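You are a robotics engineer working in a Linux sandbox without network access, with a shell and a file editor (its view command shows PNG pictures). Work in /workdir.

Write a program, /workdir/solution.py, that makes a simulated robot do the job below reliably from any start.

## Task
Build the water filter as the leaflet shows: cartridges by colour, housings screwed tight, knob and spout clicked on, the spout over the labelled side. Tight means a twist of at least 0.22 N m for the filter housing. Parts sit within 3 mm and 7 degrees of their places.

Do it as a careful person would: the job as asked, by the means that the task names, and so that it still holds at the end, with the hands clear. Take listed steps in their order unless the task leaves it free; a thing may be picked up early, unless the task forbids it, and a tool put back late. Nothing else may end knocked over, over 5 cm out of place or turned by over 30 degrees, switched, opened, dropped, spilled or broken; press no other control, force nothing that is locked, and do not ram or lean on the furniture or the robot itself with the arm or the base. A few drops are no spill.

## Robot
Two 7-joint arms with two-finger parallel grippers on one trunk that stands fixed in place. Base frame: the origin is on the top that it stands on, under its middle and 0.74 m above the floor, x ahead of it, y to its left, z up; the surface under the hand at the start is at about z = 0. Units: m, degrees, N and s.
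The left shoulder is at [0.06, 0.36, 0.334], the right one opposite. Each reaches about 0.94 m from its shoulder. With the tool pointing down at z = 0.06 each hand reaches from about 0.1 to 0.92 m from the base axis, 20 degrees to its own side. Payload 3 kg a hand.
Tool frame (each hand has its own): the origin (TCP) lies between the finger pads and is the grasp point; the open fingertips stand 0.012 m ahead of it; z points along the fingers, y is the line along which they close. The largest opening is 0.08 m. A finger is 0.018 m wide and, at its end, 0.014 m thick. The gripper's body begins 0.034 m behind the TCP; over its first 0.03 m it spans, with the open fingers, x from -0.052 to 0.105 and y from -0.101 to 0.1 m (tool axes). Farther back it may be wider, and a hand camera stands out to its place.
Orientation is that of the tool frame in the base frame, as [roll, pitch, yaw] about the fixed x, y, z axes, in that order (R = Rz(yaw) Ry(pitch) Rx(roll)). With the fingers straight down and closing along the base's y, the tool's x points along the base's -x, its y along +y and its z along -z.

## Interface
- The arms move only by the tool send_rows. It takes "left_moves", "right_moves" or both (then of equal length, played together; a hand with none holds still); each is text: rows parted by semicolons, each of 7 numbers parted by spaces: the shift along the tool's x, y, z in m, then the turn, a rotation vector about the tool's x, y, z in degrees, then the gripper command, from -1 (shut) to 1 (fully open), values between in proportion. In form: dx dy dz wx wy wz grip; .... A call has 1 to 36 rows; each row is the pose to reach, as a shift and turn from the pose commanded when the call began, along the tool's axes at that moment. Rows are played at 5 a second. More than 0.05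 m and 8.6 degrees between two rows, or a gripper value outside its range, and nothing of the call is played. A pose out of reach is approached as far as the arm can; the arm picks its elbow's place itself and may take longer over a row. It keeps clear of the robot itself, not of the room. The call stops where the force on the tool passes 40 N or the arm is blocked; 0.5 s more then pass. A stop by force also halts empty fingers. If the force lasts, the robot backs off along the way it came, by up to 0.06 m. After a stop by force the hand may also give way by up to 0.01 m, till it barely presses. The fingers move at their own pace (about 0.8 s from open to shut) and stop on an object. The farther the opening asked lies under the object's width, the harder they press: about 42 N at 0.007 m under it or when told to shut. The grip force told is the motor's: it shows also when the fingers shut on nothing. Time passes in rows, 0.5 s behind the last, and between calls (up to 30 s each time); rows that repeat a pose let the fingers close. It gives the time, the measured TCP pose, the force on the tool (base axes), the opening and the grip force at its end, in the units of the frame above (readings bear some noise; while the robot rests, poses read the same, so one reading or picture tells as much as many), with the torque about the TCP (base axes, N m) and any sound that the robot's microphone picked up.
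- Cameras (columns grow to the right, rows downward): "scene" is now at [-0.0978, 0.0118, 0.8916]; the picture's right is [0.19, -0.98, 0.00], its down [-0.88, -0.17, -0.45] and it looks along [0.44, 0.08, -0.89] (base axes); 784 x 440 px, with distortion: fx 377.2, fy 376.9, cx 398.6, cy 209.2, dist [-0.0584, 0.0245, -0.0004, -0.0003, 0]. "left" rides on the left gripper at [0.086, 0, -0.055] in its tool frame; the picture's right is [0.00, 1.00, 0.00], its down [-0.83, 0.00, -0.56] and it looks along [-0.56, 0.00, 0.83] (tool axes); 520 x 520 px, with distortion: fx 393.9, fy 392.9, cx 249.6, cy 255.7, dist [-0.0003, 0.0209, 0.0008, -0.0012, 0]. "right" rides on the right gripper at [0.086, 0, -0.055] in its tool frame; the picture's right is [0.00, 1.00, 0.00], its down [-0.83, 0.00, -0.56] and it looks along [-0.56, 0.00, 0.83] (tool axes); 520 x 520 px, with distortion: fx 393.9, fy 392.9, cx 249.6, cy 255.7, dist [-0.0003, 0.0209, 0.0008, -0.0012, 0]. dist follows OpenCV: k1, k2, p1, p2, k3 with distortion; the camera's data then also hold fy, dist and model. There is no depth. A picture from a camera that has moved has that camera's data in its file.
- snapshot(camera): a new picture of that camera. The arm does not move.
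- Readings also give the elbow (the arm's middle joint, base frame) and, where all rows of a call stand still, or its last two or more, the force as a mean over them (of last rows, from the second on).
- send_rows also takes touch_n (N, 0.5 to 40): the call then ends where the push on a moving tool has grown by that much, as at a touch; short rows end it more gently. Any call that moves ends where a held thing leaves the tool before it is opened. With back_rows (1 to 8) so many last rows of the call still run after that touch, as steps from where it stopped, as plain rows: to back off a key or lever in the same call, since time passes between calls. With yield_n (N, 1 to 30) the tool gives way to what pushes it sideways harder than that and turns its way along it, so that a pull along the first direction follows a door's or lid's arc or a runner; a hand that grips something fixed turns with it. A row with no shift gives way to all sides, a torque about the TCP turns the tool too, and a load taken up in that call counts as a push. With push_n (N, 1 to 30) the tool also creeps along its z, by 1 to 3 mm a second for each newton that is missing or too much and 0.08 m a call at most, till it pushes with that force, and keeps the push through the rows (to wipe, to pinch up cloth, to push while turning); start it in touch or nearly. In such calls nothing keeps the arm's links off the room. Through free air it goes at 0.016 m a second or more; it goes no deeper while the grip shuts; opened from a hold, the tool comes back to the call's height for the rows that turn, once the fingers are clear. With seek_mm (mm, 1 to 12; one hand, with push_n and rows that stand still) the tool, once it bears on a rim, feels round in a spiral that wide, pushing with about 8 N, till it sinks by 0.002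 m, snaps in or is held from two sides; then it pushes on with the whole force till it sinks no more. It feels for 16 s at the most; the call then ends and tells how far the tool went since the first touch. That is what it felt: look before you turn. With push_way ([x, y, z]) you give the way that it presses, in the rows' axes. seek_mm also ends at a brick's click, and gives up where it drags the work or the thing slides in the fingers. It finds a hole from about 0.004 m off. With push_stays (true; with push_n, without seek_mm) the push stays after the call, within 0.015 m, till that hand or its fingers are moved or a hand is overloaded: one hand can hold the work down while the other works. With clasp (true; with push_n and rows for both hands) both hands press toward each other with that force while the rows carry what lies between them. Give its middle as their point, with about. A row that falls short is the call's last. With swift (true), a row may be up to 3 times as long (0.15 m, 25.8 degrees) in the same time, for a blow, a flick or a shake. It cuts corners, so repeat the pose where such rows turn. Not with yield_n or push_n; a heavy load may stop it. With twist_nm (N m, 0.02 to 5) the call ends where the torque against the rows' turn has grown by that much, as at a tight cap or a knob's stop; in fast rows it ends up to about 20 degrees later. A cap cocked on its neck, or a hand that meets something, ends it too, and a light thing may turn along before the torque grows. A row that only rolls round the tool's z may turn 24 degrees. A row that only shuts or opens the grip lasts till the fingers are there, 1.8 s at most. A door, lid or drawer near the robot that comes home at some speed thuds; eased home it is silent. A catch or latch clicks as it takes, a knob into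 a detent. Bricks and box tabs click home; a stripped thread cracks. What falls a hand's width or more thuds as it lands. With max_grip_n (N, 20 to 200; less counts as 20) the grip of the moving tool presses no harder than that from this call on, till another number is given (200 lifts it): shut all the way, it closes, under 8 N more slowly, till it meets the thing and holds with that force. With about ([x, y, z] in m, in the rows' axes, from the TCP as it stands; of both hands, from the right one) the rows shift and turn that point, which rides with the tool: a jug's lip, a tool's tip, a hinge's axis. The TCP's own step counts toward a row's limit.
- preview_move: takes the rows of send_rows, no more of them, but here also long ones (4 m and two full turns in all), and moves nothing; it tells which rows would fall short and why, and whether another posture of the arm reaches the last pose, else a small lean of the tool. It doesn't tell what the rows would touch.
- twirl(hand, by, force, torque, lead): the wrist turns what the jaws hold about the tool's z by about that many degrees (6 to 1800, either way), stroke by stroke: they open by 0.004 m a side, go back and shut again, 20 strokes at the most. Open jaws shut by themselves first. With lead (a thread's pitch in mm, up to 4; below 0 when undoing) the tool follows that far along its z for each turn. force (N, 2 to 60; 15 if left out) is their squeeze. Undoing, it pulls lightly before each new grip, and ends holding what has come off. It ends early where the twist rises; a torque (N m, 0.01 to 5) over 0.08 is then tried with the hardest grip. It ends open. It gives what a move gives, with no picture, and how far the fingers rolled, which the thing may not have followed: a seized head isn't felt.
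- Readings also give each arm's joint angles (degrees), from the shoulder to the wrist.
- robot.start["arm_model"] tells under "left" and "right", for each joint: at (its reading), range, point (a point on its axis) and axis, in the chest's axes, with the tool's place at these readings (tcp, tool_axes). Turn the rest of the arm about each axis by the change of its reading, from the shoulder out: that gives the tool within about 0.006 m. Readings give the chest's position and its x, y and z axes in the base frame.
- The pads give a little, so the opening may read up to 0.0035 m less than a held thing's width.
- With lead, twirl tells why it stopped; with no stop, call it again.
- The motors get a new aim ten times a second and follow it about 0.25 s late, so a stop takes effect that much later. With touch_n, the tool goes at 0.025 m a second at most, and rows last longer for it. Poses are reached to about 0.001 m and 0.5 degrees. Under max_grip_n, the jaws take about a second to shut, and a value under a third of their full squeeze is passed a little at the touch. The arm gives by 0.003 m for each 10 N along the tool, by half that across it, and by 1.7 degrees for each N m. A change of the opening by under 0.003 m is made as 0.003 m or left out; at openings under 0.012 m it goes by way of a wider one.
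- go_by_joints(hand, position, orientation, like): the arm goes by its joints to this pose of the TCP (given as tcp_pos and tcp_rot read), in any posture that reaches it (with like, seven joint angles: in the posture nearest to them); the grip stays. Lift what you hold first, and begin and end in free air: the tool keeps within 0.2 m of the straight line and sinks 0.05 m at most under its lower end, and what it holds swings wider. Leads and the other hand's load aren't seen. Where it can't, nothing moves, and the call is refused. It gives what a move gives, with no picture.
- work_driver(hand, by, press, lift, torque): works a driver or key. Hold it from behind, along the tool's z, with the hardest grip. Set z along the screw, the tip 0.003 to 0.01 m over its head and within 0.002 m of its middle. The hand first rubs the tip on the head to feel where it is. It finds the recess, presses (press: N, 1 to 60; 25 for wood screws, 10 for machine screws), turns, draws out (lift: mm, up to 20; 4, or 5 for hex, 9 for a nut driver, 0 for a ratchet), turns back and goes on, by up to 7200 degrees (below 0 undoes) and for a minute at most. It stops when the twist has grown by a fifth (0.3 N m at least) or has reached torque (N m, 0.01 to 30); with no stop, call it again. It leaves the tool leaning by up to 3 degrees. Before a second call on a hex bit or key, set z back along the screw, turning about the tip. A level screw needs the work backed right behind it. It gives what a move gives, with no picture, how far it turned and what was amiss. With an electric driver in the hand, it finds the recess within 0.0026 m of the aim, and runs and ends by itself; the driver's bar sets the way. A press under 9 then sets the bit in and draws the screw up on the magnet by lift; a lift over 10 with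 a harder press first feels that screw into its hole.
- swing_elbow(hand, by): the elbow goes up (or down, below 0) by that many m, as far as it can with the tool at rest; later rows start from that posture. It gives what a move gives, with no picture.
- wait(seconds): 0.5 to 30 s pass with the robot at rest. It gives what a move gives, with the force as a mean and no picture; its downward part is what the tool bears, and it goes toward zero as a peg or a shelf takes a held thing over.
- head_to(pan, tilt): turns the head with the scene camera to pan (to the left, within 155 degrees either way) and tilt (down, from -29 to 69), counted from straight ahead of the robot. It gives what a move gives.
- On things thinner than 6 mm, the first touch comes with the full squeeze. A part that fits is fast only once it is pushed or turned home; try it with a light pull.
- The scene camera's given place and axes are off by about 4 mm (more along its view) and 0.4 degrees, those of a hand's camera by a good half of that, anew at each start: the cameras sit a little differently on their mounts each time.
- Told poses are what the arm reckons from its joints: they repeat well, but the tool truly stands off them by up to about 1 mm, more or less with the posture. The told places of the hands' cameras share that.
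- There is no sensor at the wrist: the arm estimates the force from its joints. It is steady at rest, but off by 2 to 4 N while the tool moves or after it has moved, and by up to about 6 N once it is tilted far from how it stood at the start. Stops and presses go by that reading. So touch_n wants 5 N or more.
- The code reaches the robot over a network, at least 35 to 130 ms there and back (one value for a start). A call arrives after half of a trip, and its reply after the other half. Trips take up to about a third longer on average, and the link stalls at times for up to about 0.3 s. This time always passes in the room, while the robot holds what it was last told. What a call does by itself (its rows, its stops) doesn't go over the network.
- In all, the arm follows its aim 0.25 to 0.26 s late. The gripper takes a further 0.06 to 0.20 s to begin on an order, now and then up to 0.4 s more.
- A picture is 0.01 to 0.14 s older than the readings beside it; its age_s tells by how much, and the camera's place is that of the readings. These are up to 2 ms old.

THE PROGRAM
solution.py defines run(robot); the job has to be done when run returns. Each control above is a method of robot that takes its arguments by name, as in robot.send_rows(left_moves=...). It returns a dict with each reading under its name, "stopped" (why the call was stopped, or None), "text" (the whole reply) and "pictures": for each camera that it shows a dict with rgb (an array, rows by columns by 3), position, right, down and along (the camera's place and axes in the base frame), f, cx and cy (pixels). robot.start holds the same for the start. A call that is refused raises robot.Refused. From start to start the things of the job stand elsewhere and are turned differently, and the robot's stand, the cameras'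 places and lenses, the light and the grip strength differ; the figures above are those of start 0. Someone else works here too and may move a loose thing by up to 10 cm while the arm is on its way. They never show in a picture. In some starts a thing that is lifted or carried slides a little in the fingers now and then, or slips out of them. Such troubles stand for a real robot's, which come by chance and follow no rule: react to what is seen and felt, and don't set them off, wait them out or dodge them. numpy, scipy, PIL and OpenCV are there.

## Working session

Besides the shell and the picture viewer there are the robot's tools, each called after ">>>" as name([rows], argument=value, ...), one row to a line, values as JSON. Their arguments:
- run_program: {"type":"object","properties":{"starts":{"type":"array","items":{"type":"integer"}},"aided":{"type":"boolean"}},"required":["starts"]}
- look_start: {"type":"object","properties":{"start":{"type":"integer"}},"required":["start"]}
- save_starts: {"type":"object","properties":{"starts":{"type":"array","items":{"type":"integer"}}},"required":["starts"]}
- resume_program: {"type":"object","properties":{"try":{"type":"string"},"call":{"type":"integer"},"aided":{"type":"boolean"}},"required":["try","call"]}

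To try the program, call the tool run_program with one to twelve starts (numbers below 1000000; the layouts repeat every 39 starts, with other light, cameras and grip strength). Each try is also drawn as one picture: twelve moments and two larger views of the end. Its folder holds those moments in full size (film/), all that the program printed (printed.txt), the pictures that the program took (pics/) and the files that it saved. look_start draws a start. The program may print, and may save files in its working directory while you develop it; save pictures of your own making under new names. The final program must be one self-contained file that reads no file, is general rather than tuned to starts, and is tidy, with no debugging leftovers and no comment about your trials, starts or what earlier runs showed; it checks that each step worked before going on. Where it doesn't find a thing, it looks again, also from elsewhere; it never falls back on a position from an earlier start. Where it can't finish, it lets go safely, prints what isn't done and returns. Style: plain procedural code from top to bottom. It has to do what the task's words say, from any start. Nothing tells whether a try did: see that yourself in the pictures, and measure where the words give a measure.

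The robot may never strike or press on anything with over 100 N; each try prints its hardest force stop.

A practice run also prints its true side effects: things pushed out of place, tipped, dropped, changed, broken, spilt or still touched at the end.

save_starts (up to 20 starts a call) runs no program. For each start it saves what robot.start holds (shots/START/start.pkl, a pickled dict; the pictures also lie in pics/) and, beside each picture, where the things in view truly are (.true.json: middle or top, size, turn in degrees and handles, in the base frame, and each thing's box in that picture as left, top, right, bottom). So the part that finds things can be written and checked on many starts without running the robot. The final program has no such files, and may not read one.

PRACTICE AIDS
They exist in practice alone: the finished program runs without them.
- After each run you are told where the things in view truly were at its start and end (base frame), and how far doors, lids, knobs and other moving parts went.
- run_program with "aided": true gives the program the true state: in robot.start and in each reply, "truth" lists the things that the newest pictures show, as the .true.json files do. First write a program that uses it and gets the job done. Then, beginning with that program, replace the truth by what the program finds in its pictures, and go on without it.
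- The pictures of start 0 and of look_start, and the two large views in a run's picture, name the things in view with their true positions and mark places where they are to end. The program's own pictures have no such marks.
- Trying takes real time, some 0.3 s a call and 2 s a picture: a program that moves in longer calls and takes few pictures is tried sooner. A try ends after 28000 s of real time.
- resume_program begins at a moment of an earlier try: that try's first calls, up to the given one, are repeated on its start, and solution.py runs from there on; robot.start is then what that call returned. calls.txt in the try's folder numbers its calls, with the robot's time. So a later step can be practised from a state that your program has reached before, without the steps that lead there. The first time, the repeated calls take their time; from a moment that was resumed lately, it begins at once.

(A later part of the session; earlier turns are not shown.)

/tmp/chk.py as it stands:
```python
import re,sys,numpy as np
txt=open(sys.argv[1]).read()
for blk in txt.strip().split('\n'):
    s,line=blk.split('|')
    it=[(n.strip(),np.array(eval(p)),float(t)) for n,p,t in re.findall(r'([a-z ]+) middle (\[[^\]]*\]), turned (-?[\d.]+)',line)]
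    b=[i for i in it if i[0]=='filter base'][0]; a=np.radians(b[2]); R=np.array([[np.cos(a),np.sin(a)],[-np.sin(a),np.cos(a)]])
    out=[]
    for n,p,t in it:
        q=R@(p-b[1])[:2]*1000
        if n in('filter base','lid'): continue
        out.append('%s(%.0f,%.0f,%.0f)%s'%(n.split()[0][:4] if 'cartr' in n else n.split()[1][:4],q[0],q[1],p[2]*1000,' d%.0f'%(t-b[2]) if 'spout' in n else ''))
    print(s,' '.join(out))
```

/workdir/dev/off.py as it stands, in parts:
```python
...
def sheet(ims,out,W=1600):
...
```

View /tmp/a.png

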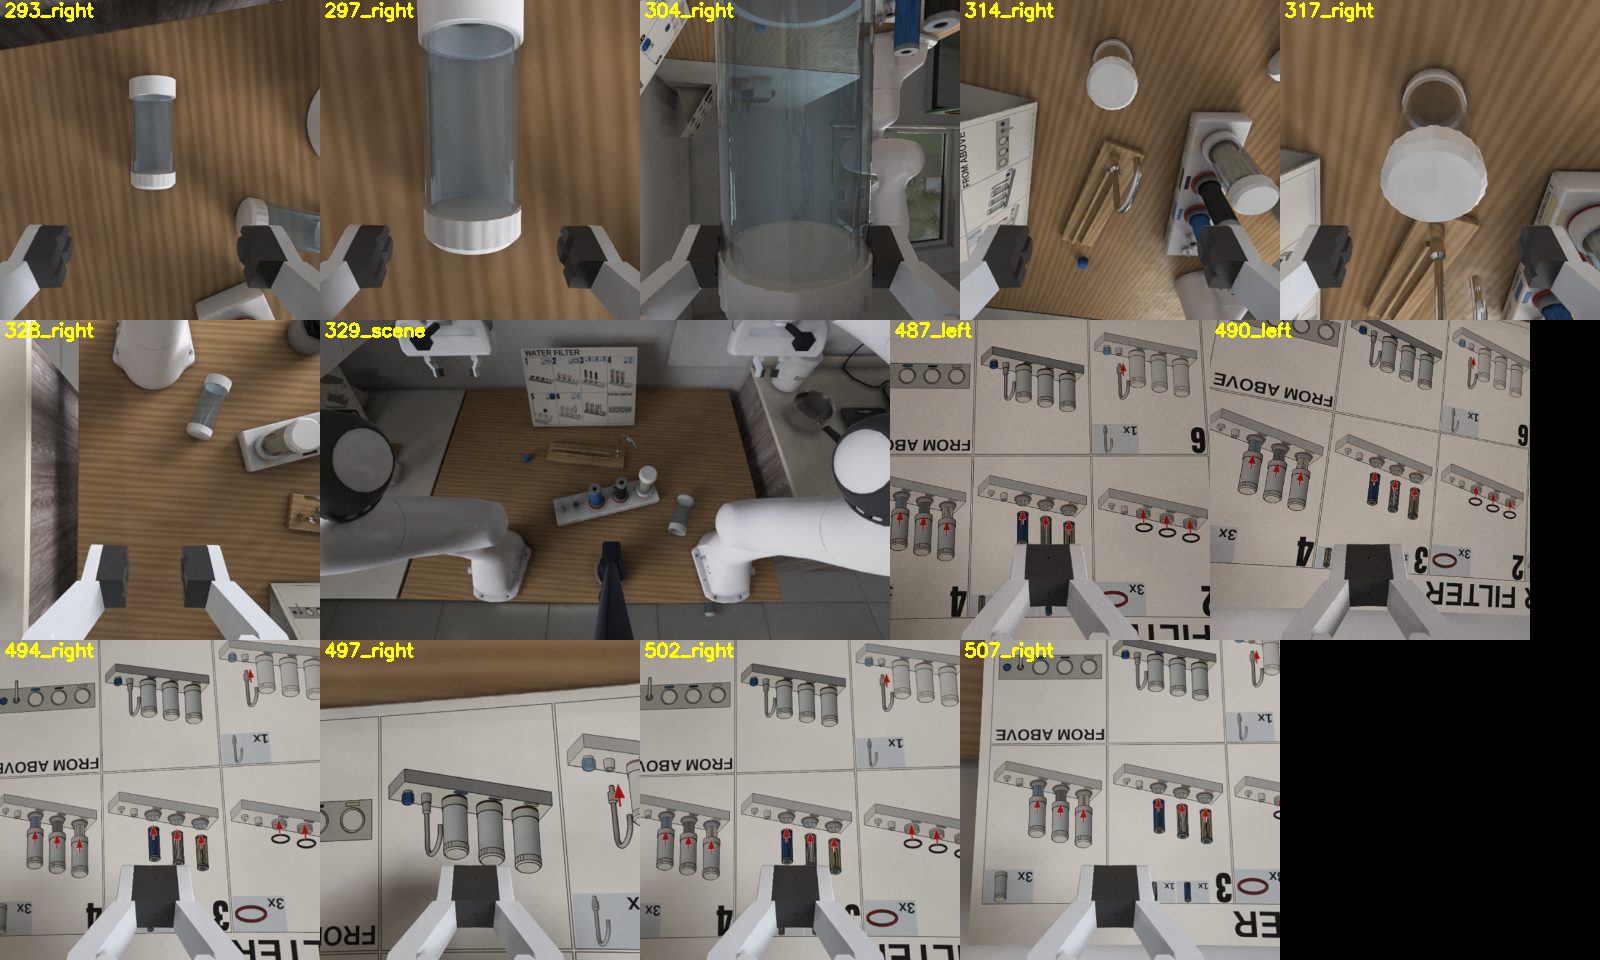

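```bash
cd /workdir && cat > /tmp/e51.txt <<'E'
262|filter base middle [0.226, 0.086, 0.032], turned 51.0 degrees; sediment cartridge middle [0.141, -0.018, 0.093], turned -67.0 degrees; sealing ring middle [0.142, -0.019, 0.039], turned -137.0 degrees; carbon cartridge middle [0.195, 0.046, 0.093], turned 8.0 degrees; sealing ring middle [0.194, 0.047, 0.04], turned 0.0 degrees; mineral cartridge middle [0.249, 0.113, 0.093], turned -93.0 degrees; filter housing middle [0.141, -0.019, 0.107], turned 107.0 degrees; filter housing middle [0.195, 0.047, 0.107], turned 66.0 degrees; filter housing middle [0.249, 0.113, 0.107], turned -36.0 degrees; valve knob middle [0.322, 0.204, 0.055], turned 151.0 degrees; filter spout middle [0.318, 0.145, 0.124], turned 49.0 degrees
263|filter base middle [0.154, 0.031, 0.032], turned -78.0 degrees; sealing ring middle [0.162, -0.004, 0.04], turned -92.0 degrees; sediment cartridge middle [0.125, 0.163, 0.093], turned -129.0 degrees; sealing ring middle [0.143, 0.079, 0.039], turned -52.0 degrees; carbon cartridge middle [0.143, 0.08, 0.093], turned -129.0 degrees; sealing ring middle [0.124, 0.162, 0.039], turned -114.0 degrees; mineral cartridge middle [0.161, -0.003, 0.093], turned 21.0 degrees; filter housing middle [0.161, -0.004, 0.107], turned 79.0 degrees; filter housing middle [0.125, 0.162, 0.107], turned 67.0 degrees; filter housing middle [0.143, 0.079, 0.107], turned 119.0 degrees; valve knob middle [0.187, -0.118, 0.055], turned 172.0 degrees; filter spout middle [0.144, -0.08, 0.124], turned -77.0 degrees
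264|filter base middle [0.33, 0.067, 0.032], turned -91.0 degrees; sealing ring middle [0.332, 0.204, 0.04], turned 156.0 degrees; sediment cartridge middle [0.334, 0.202, 0.093], turned 94.0 degrees; sealing ring middle [0.329, 0.033, 0.04], turned -93.0 degrees; carbon cartridge middle [0.331, 0.117, 0.093], turned -94.0 degrees; sealing ring middle [0.33, 0.118, 0.039], turned -65.0 degrees; mineral cartridge middle [0.329, 0.033, 0.093], turned -113.0 degrees; filter housing middle [0.333, 0.202, 0.107], turned -85.0 degrees; filter housing middle [0.329, 0.032, 0.107], turned 33.0 degrees; filter housing middle [0.331, 0.117, 0.107], turned -10.0 degrees; valve knob middle [0.326, -0.085, 0.055], turned -172.0 degrees; filter spout middle [0.294, -0.037, 0.124], turned -91.0 degrees
266|filter base middle [0.296, -0.009, 0.032], turned -88.0 degrees; sediment cartridge middle [0.291, 0.126, 0.093], turned -65.0 degrees; sealing ring middle [0.295, 0.041, 0.04], turned -98.0 degrees; carbon cartridge middle [0.295, 0.04, 0.093], turned -76.0 degrees; sealing ring middle [0.293, 0.126, 0.039], turned -174.0 degrees; mineral cartridge middle [0.297, -0.044, 0.093], turned -163.0 degrees; filter housing middle [0.297, -0.044, 0.107], turned -101.0 degrees; filter housing middle [0.292, 0.126, 0.107], turned -142.0 degrees; filter housing middle [0.294, 0.041, 0.107], turned -157.0 degrees; valve knob middle [0.3, -0.161, 0.055], turned 120.0 degrees; filter spout middle [0.265, -0.115, 0.124], turned -88.0 degrees
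267|filter base middle [0.236, 0.078, 0.032], turned 44.0 degrees; sealing ring middle [0.138, -0.015, 0.04], turned -164.0 degrees; sediment cartridge middle [0.14, -0.015, 0.093], turned 158.0 degrees; sealing ring middle [0.2, 0.045, 0.039], turned -164.0 degrees; carbon cartridge middle [0.2, 0.043, 0.093], turned 149.0 degrees; sealing ring middle [0.262, 0.103, 0.04], turned -151.0 degrees; mineral cartridge middle [0.262, 0.103, 0.093], turned -80.0 degrees; filter housing middle [0.262, 0.103, 0.107], turned -118.0 degrees; filter housing middle [0.2, 0.044, 0.107], turned -36.0 degrees; filter housing middle [0.139, -0.015, 0.107], turned -69.0 degrees; valve knob middle [0.346, 0.184, 0.055], turned -171.0 degrees; filter spout middle [0.335, 0.127, 0.124], turned 44.0 degrees
268|filter base middle [0.261, -0.033, 0.032], turned -68.0 degrees; sealing ring middle [0.274, -0.065, 0.04], turned -126.0 degrees; sediment cartridge middle [0.212, 0.093, 0.093], turned -163.0 degrees; sealing ring middle [0.242, 0.014, 0.039], turned -95.0 degrees; carbon cartridge middle [0.243, 0.013, 0.093], turned -99.0 degrees; sealing ring middle [0.211, 0.093, 0.04], turned -22.0 degrees; mineral cartridge middle [0.275, -0.065, 0.093], turned 134.0 degrees; filter housing middle [0.243, 0.013, 0.107], turned -77.0 degrees; filter housing middle [0.274, -0.066, 0.107], turned -91.0 degrees; filter housing middle [0.212, 0.093, 0.107], turned 13.0 degrees; valve knob middle [0.317, -0.174, 0.055], turned 138.0 degrees; filter spout middle [0.269, -0.142, 0.124], turned -70.0 degrees
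269|filter base middle [0.328, -0.048, 0.032], turned -85.0 degrees; sealing ring middle [0.331, -0.084, 0.04], turned -128.0 degrees; sediment cartridge middle [0.318, 0.087, 0.093], turned 125.0 degrees; carbon cartridge middle [0.324, 0.002, 0.093], turned -10.0 degrees; mineral cartridge middle [0.332, -0.083, 0.093], turned 173.0 degrees; filter housing middle [0.331, -0.083, 0.107], turned -177.0 degrees; filter housing middle [0.318, 0.086, 0.107], turned -139.0 degrees; filter housing middle [0.324, 0.001, 0.107], turned 131.0 degrees; valve knob middle [0.34, -0.2, 0.055], turned -23.0 degrees; filter spout middle [0.303, -0.156, 0.124], turned -86.0 degrees
270|filter base middle [0.135, 0.011, 0.032], turned 78.0 degrees; sediment cartridge middle [0.107, -0.121, 0.093], turned 175.0 degrees; carbon cartridge middle [0.125, -0.038, 0.093], turned -162.0 degrees; sealing ring middle [0.142, 0.046, 0.039], turned 165.0 degrees; mineral cartridge middle [0.143, 0.045, 0.093], turned -12.0 degrees; filter housing middle [0.108, -0.122, 0.107], turned -157.0 degrees; filter housing middle [0.125, -0.038, 0.107], turned -78.0 degrees; filter housing middle [0.142, 0.045, 0.107], turned -141.0 degrees; valve knob middle [0.165, 0.16, 0.055], turned -21.0 degrees; filter spout middle [0.189, 0.108, 0.124], turned 80.0 degrees
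271|filter base middle [0.229, -0.008, 0.032], turned -81.0 degrees; sealing ring middle [0.221, 0.041, 0.039], turned -72.0 degrees; sediment cartridge middle [0.209, 0.127, 0.093], turned -170.0 degrees; sealing ring middle [0.234, -0.043, 0.039], turned -57.0 degrees; carbon cartridge middle [0.222, 0.041, 0.093], turned 101.0 degrees; sealing ring middle [0.209, 0.125, 0.039], turned -39.0 degrees; mineral cartridge middle [0.235, -0.042, 0.093], turned -45.0 degrees; filter housing middle [0.209, 0.126, 0.107], turned -162.0 degrees; filter housing middle [0.222, 0.042, 0.107], turned 29.0 degrees; filter housing middle [0.234, -0.042, 0.107], turned -102.0 degrees; valve knob middle [0.252, -0.158, 0.055], turned -87.0 degrees; filter spout middle [0.211, -0.115, 0.124], turned -84.0 degrees
272|filter base middle [0.226, -0.066, 0.032], turned -87.0 degrees; sealing ring middle [0.227, -0.101, 0.039], turned -126.0 degrees; sediment cartridge middle [0.217, 0.069, 0.093], turned -27.0 degrees; sealing ring middle [0.219, 0.069, 0.04], turned -27.0 degrees; carbon cartridge middle [0.223, -0.015, 0.093], turned 180.0 degrees; sealing ring middle [0.223, -0.015, 0.039], turned -85.0 degrees; mineral cartridge middle [0.227, -0.101, 0.093], turned 137.0 degrees; filter housing middle [0.218, 0.069, 0.107], turned -14.0 degrees; filter housing middle [0.223, -0.016, 0.107], turned -7.0 degrees; filter housing middle [0.228, -0.101, 0.107], turned 133.0 degrees; valve knob middle [0.235, -0.218, 0.055], turned 51.0 degrees; filter spout middle [0.199, -0.172, 0.124], turned -87.0 degrees
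273|filter base middle [0.234, 0.089, 0.032], turned -90.0 degrees; sealing ring middle [0.233, 0.224, 0.039], turned -79.0 degrees; sediment cartridge middle [0.234, 0.224, 0.093], turned -50.0 degrees; sealing ring middle [0.233, 0.139, 0.039], turned -64.0 degrees; carbon cartridge middle [0.234, 0.139, 0.093], turned -121.0 degrees; sealing ring middle [0.235, 0.053, 0.04], turned -47.0 degrees; mineral cartridge middle [0.234, 0.054, 0.093], turned -173.0 degrees; filter housing middle [0.234, 0.224, 0.107], turned -20.0 degrees; filter housing middle [0.234, 0.054, 0.107], turned -98.0 degrees; filter housing middle [0.234, 0.139, 0.107], turned -76.0 degrees; valve knob middle [0.235, -0.063, 0.055], turned 70.0 degrees; filter spout middle [0.202, -0.016, 0.124], turned -90.0 degrees
E
python3 /tmp/chk.py /tmp/e51.txt; python3 /tmp/ringchk.py "[('051_start262',(.226,.086,51),.035),('051_start266',(.296,-.009,-88),.035),('051_start269',(.328,-.048,-85),-.135),('051_start269',(.328,-.048,-85),-.05),('051_start270',(.136,.010,78),-.135),('051_start270',(.136,.010,78),-.05)]"; grep -v "send_rows$\|snapshot$\|go_by_joints$" runs/051_start262/calls.txt runs/051_start264/calls.txt | head; for r in 262 264; do ls runs/051_start$r/pics | grep scene.png | tr '\n' ' '; echo; done
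```

```text
262 sedi(-134,1,93) ring(-134,-1,39) carb(-51,-1,93) ring(-50,0,40) mine(35,-1,93) hous(-135,-0,107) hous(-50,-0,107) hous(35,-1,107) knob(152,-0,55) spou(104,-34,124) d-2
263 ring(36,1,40) sedi(-135,-1,93) ring(-49,-1,39) carb(-50,-1,93) ring(-134,-2,39) mine(35,-0,93) hous(36,-0,107) hous(-134,-1,107) hous(-49,-1,107) knob(153,1,55) spou(106,-33,124) d1
264 ring(-137,-0,40) sedi(-135,2,93) ring(34,-0,40) carb(-50,0,93) ring(-51,-1,39) mine(34,-0,93) hous(-135,1,107) hous(35,-0,107) hous(-50,0,107) knob(152,-1,55) spou(105,-34,124) d0
266 sedi(-135,-0,93) ring(-50,1,40) carb(-49,1,93) ring(-135,2,39) mine(35,-0,93) hous(35,-0,107) hous(-135,1,107) hous(-50,-0,107) knob(152,-1,55) spou(105,-35,124) d0
267 ring(-135,1,40) sedi(-134,-0,93) ring(-49,1,39) carb(-50,-0,93) ring(36,-0,40) mine(36,-0,93) hous(36,-0,107) hous(-50,1,107) hous(-134,0,107) knob(153,-0,55) spou(105,-34,124) d0
268 ring(35,0,40) sedi(-135,2,93) ring(-51,-0,39) carb(-49,1,93) ring(-136,1,40) mine(35,1,93) hous(-49,1,107) hous(35,-0,107) hous(-135,2,107) knob(152,-1,55) spou(104,-33,124) d-2
269 ring(36,-0,40) sedi(-135,2,93) carb(-50,0,93) mine(35,1,93) hous(35,-0,107) hous(-134,2,107) hous(-49,0,107) knob(152,-1,55) spou(105,-34,124) d-1
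270 sedi(-135,-0,93) carb(-50,-0,93) ring(36,0,39) mine(35,-1,93) hous(-136,-1,107) hous(-50,-0,107) hous(35,0,107) knob(152,2,55) spou(106,-33,124) d2
271 ring(-50,-0,39) sedi(-136,1,93) ring(35,-1,39) carb(-49,1,93) ring(-134,1,39) mine(35,1,93) hous(-135,1,107) hous(-50,1,107) hous(34,-0,107) knob(152,-1,55) spou(103,-35,124) d-3
272 ring(35,-1,39) sedi(-135,-2,93) ring(-135,0,40) carb(-51,-0,93) ring(-51,-0,39) mine(35,-1,93) hous(-135,-1,107) hous(-50,-0,107) hous(35,0,107) knob(152,1,55) spou(104,-33,124) d0
273 ring(-135,-1,39) sedi(-135,0,93) ring(-50,-1,39) carb(-50,0,93) ring(36,1,40) mine(35,-0,93) hous(-135,0,107) hous(35,-0,107) hous(-50,0,107) knob(152,1,55) spou(105,-32,124) d0
051_start262 runs/051_start262/pics/497_right.json 0.45
051_start266 runs/051_start266/pics/432_right.json 0.475
051_start269 runs/051_start269/pics/238_right.json 0.45
051_start269 runs/051_start269/pics/170_right.json 0.575
051_start270 runs/051_start270/pics/219_right.json 0.625
051_start270 runs/051_start270/pics/387_right.json 0.425
runs/051_start262/calls.txt:3 4.2 s head_to
runs/051_start264/calls.txt:3 3.4 s head_to
000_scene.png 009_scene.png 041_scene.png 069_scene.png 576_scene.png 604_scene.png 639_scene.png 
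000_scene.png 009_scene.png 040_scene.png 194_scene.png 228_scene.png 274_scene.png 302_scene.png 500_scene.png 
```

View /tmp/rings.png

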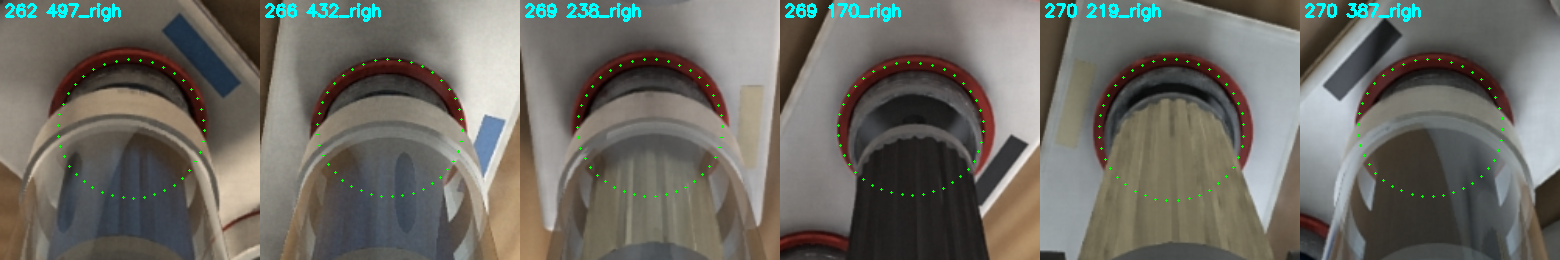

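```bash
cd /workdir && ls runs/051_start264/pics | grep png | awk -F_ '$1>226 && $1<305' | tr '\n' ' '; echo; ls runs/051_start262/pics | grep png | awk -F_ '$1>350' | tr '\n' ' '; echo; sed -n 205,245p runs/051_start264/calls.txt | tr '\n' ';'; grep -n "def swing" -B1 -A22 src/p3.py; python3 - <<'E'
import cv2,glob,numpy as np,json
ims=[]
fs=[f for f in sorted(glob.glob('/workdir/runs/051_start264/pics/*.png')) if 236<=int(f.split('/')[-1][:3])<=274]
for f in fs:
    im=cv2.imread(f); im=cv2.resize(im,(int(im.shape[1]*320/im.shape[0]),320)); cv2.putText(im,f.split('/')[-1],(4,16),0,.6,(0,255,255),2); ims.append(im)
import sys; sys.path.insert(0,'dev')
from off import sheet
sheet(ims,'/tmp/a.png',1600)
E
```

```text
227_right.png 228_scene.png 231_left.png 233_left.png 236_right.png 239_right.png 243_left.png 248_right.png 252_right.png 263_right.png 272_left.png 273_right.png 274_scene.png 277_left.png 279_left.png 282_right.png 284_right.png 288_right.png 291_right.png 300_left.png 301_right.png 302_scene.png 
353_left.png 356_left.png 363_left.png 366_left.png 375_left.png 461_right.png 464_right.png 471_right.png 481_right.png 484_right.png 487_right.png 494_right.png 497_right.png 506_right.png 538_left.png 541_left.png 548_left.png 551_left.png 562_left.png 574_left.png 575_right.png 576_scene.png 579_left.png 581_left.png 584_right.png 586_right.png 590_right.png 593_right.png 602_left.png 603_right.png 604_scene.png 607_left.png 609_left.png 612_right.png 614_right.png 617_right.png 621_right.png 628_right.png 637_left.png 638_right.png 639_scene.png 642_left.png 644_left.png 647_right.png 649_right.png 652_right.png 655_right.png 665_left.png 673_left.png 676_left.png 685_left.png 
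205 369.7 s snapshot;206 395.3 s go_by_joints;207 399.5 s go_by_joints;208 399.8 s snapshot;209 402.4 s send_rows;210 406.6 s go_by_joints;211 410.2 s go_by_joints;212 412.2 s go_by_joints;213 412.5 s snapshot;214 413.5 s send_rows;215 416.3 s send_rows;216 416.5 s snapshot;217 417.7 s send_rows;218 420.3 s send_rows;219 421.1 s send_rows;220 422.2 s send_rows;221 425.0 s send_rows;222 427.4 s go_by_joints;223 443.0 s go_by_joints;224 445.0 s go_by_joints;225 447.0 s go_by_joints;226 447.2 s snapshot;227 448.3 s send_rows;228 451.0 s send_rows;229 452.6 s send_rows;230 454.6 s send_rows;231 455.7 s send_rows;232 458.5 s send_rows;233 463.6 s go_by_joints;234 465.6 s go_by_joints;235 465.9 s snapshot;236 466.2 s snapshot;237 466.5 s snapshot;238 469.9 s go_by_joints;239 472.4 s go_by_joints;240 472.7 s snapshot;241 477.9 s go_by_joints;242 478.2 s snapshot;243 481.0 s go_by_joints;244 483.1 s go_by_joints;245 483.4 s snapshot;92-
93:def swing(hand, posture):
94-    """Go straight in joint space, in legs on which the tool keeps near a straight line."""
95-    start = joints(hand)
96-    path = tool_at(hand, np.linspace(start, posture, 9))[:, :3, 3]
97-    stray = length(path - np.linspace(path[0], path[-1], 9)).max()
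98-    if stray < 0.16 and path[:, Z].min() > min(path[0, Z], path[-1, Z]) - 0.035:
99-        try:
100-            reply = call('go_by_joints', hand=hand, position=path[-1].tolist(),
101-                         orientation=roll_pitch_yaw(tool_at(hand, posture)), like=posture.tolist())
102-            check_load(hand)
103-            if reply['stopped'] or length(tool_pose(hand)[:3, 3] - path[-1]) > 0.01:
104-                raise Trouble('the arm was stopped on its way')
105-            return
106-        except state['robot'].Refused:
107-            if abs(posture - start).max() < 4:
108-                raise
109-    swing(hand, (start + posture) / 2)
110-    swing(hand, posture)
111-
```

View /tmp/a.png

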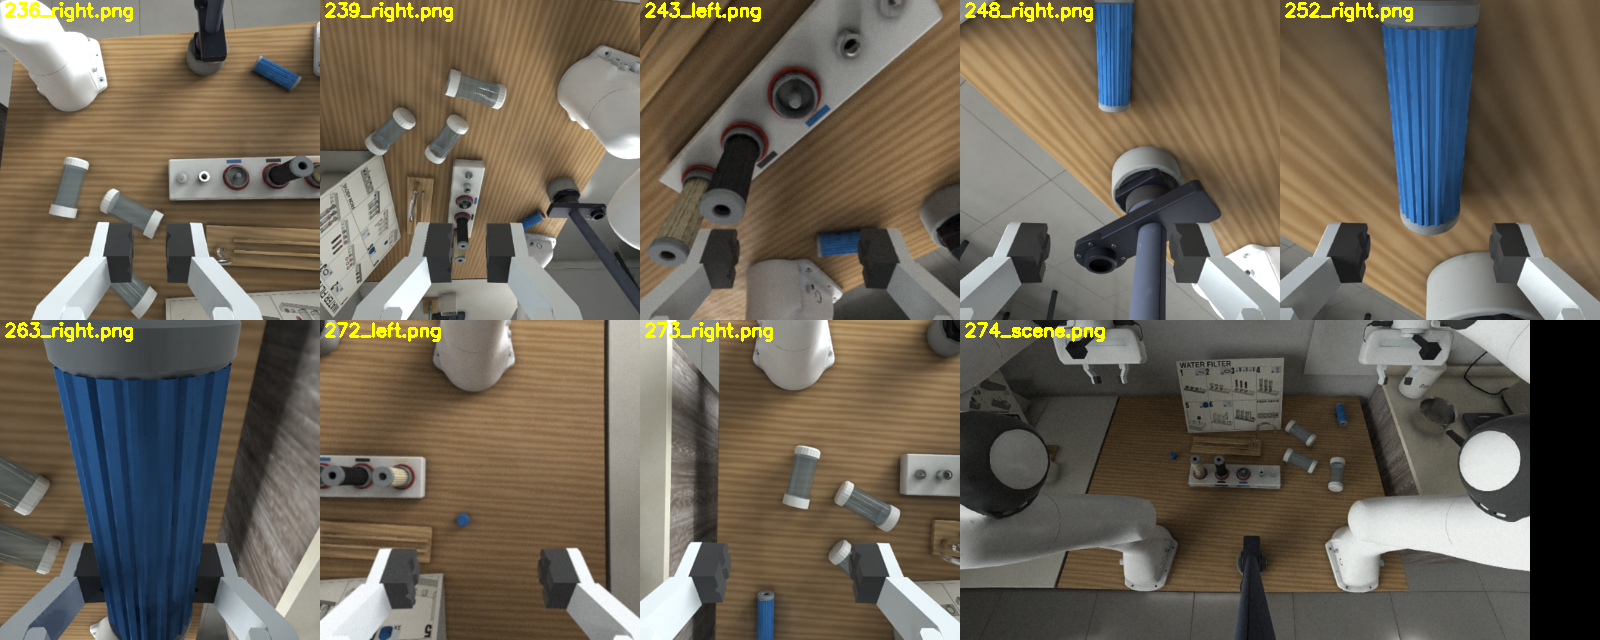

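```bash
cd /workdir && awk '$1>=322 && $1<=425' runs/051_start262/calls.txt | awk '{printf "%s:%.1f%s ", $1, $2-p, substr($4,1,2); p=$2}'; python3 - <<'E'
import cv2,glob,numpy as np,json
ims=[]
P='/workdir/runs/051_start262/pics/'
for n in ['363_left','366_left','375_left','562_left','576_scene','590_right','593_right','604_scene','621_right','628_right','665_left','685_left']:
    im=cv2.imread(P+n+'.png'); im=cv2.resize(im,(int(im.shape[1]*320/im.shape[0]),320)); cv2.putText(im,n,(4,16),0,.6,(0,255,255),2); ims.append(im)
import sys; sys.path.insert(0,'dev')
from off import sheet
sheet(ims,'/tmp/a.png',1600)
E
```

```text
322:571.2se 323:2.5se 324:0.3sn 325:1.3se 326:1.6se 327:1.4se 328:1.2se 329:2.5se 330:1.2se 331:1.5go 332:0.3sn 333:1.0se 334:1.4se 335:1.8se 336:2.0se 337:0.8se 338:1.6se 339:3.5se 340:1.4se 341:3.4se 342:0.8se 343:0.9se 344:0.9se 345:1.8se 346:3.6se 347:1.3se 348:3.6se 349:0.7se 350:1.7se 351:3.4se 352:1.6se 353:3.4se 354:0.9se 355:1.6se 356:1.6se 357:7.8se 358:1.4se 359:1.9se 360:2.0se 361:0.8se 362:1.4se 363:7.9se 364:1.4se 365:1.4se 366:1.5se 367:0.8se 368:1.4se 369:7.8se 370:1.5se 371:1.0se 372:1.4se 373:0.8se 374:1.8se 375:7.9se 376:1.4se 377:1.2se 378:1.4se 379:0.9se 380:2.3se 381:9.1se 382:1.4se 383:1.9se 384:1.4se 385:0.9se 386:1.7se 387:7.8se 388:1.4se 389:1.5se 390:1.4se 391:0.8se 392:1.6se 393:7.8se 394:1.4se 395:1.0se 396:1.5se 397:0.8se 398:1.8se 399:8.2se 400:1.4se 401:1.3se 402:1.4se 403:0.8se 404:1.6se 405:8.0se 406:1.4se 407:1.0se 408:1.9se 409:2.8se 410:1.8go 411:2.6go 412:3.0go 413:0.3sn 414:1.1se 415:2.9se 416:0.3sn 417:1.1se 418:2.6se 419:0.9se 420:1.5se 421:2.8se 422:4.1go 423:0.3sn 424:1.1se 425:3.0se 
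```

View /tmp/a.png

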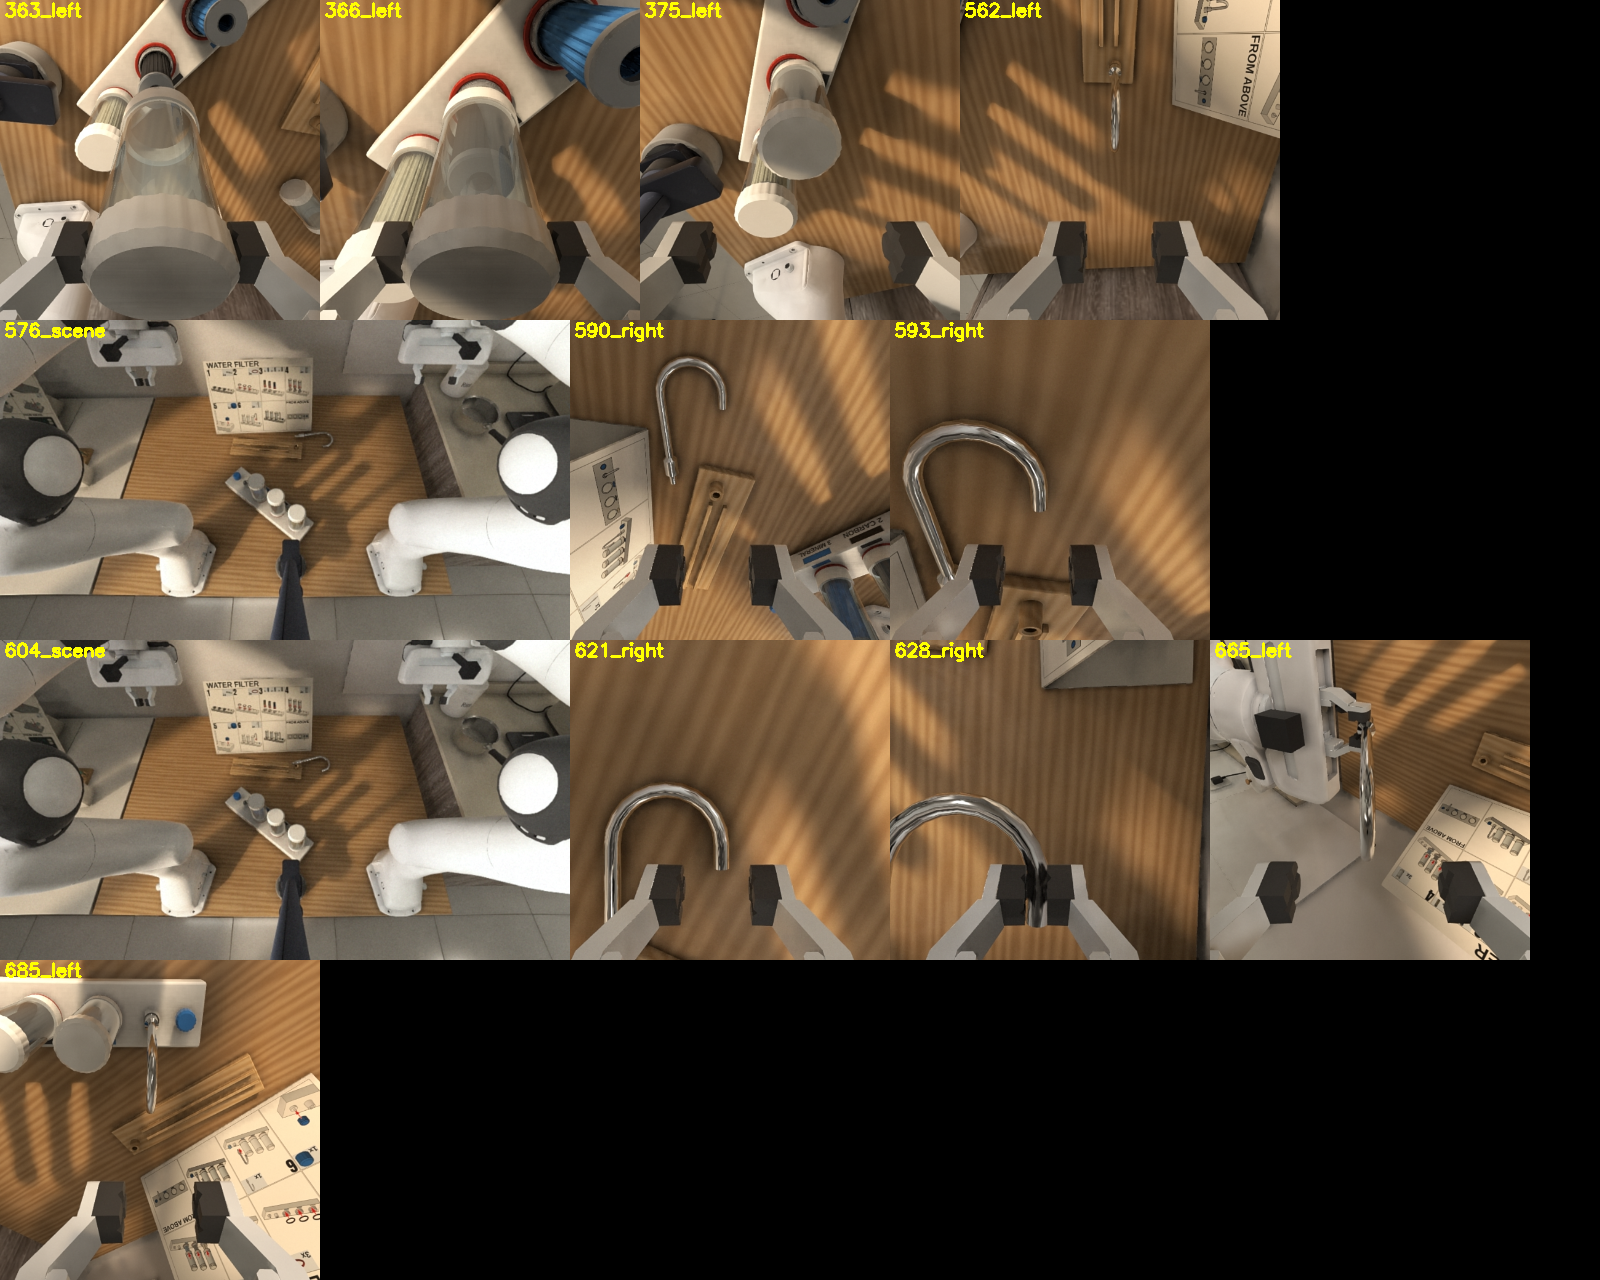

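```bash
cd /workdir && cmp solution.py runs/051_start273/solution.py && echo "solution.py is the file that was tried"; sed -n 1,25p solution.py; grep -n "open(\|pickle\|truth\|imwrite\|np.save\|np.load\|note(\|TODO\|debug" solution.py; grep -n "print(" solution.py; grep -n -i "#.*\(trial\|start [0-9]\|earlier\|run \)" solution.py; pgrep -fa "/tmp/r5.py" || echo "no background jobs"
```

```text
solution.py is the file that was tried
"""Build the water filter in the leaflet's order: rings, cartridges, housings, knob, spout.

Things are found by their colours in overhead pictures and measured by fitting their outlines to
close pictures. Every move is checked against a model of the table, the things and the robot.
Poses are 4 x 4 matrices in the base frame; lengths are in metres and angles in degrees.
"""
import itertools
import time

import cv2
import numpy as np
from scipy.sparse.csgraph import dijkstra
from scipy.spatial.transform import Rotation

state = {}
things = {}


class Trouble(Exception):
    """A step did not go as planned."""


# ---------------------------------------------------------------------------------- geometry

X, Y, Z = 0, 1, 2
2025:            print(f'The {name} is tight: it bore {torque[Z]:.2f} N m after {housing["turned"]:.0f} degrees.')
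2084:            print(f'Trouble: {trouble}')
2168:    print('Not done: ' + ', '.join(step[0] for step in steps) if steps else 'The filter is built.')
no background jobs
```

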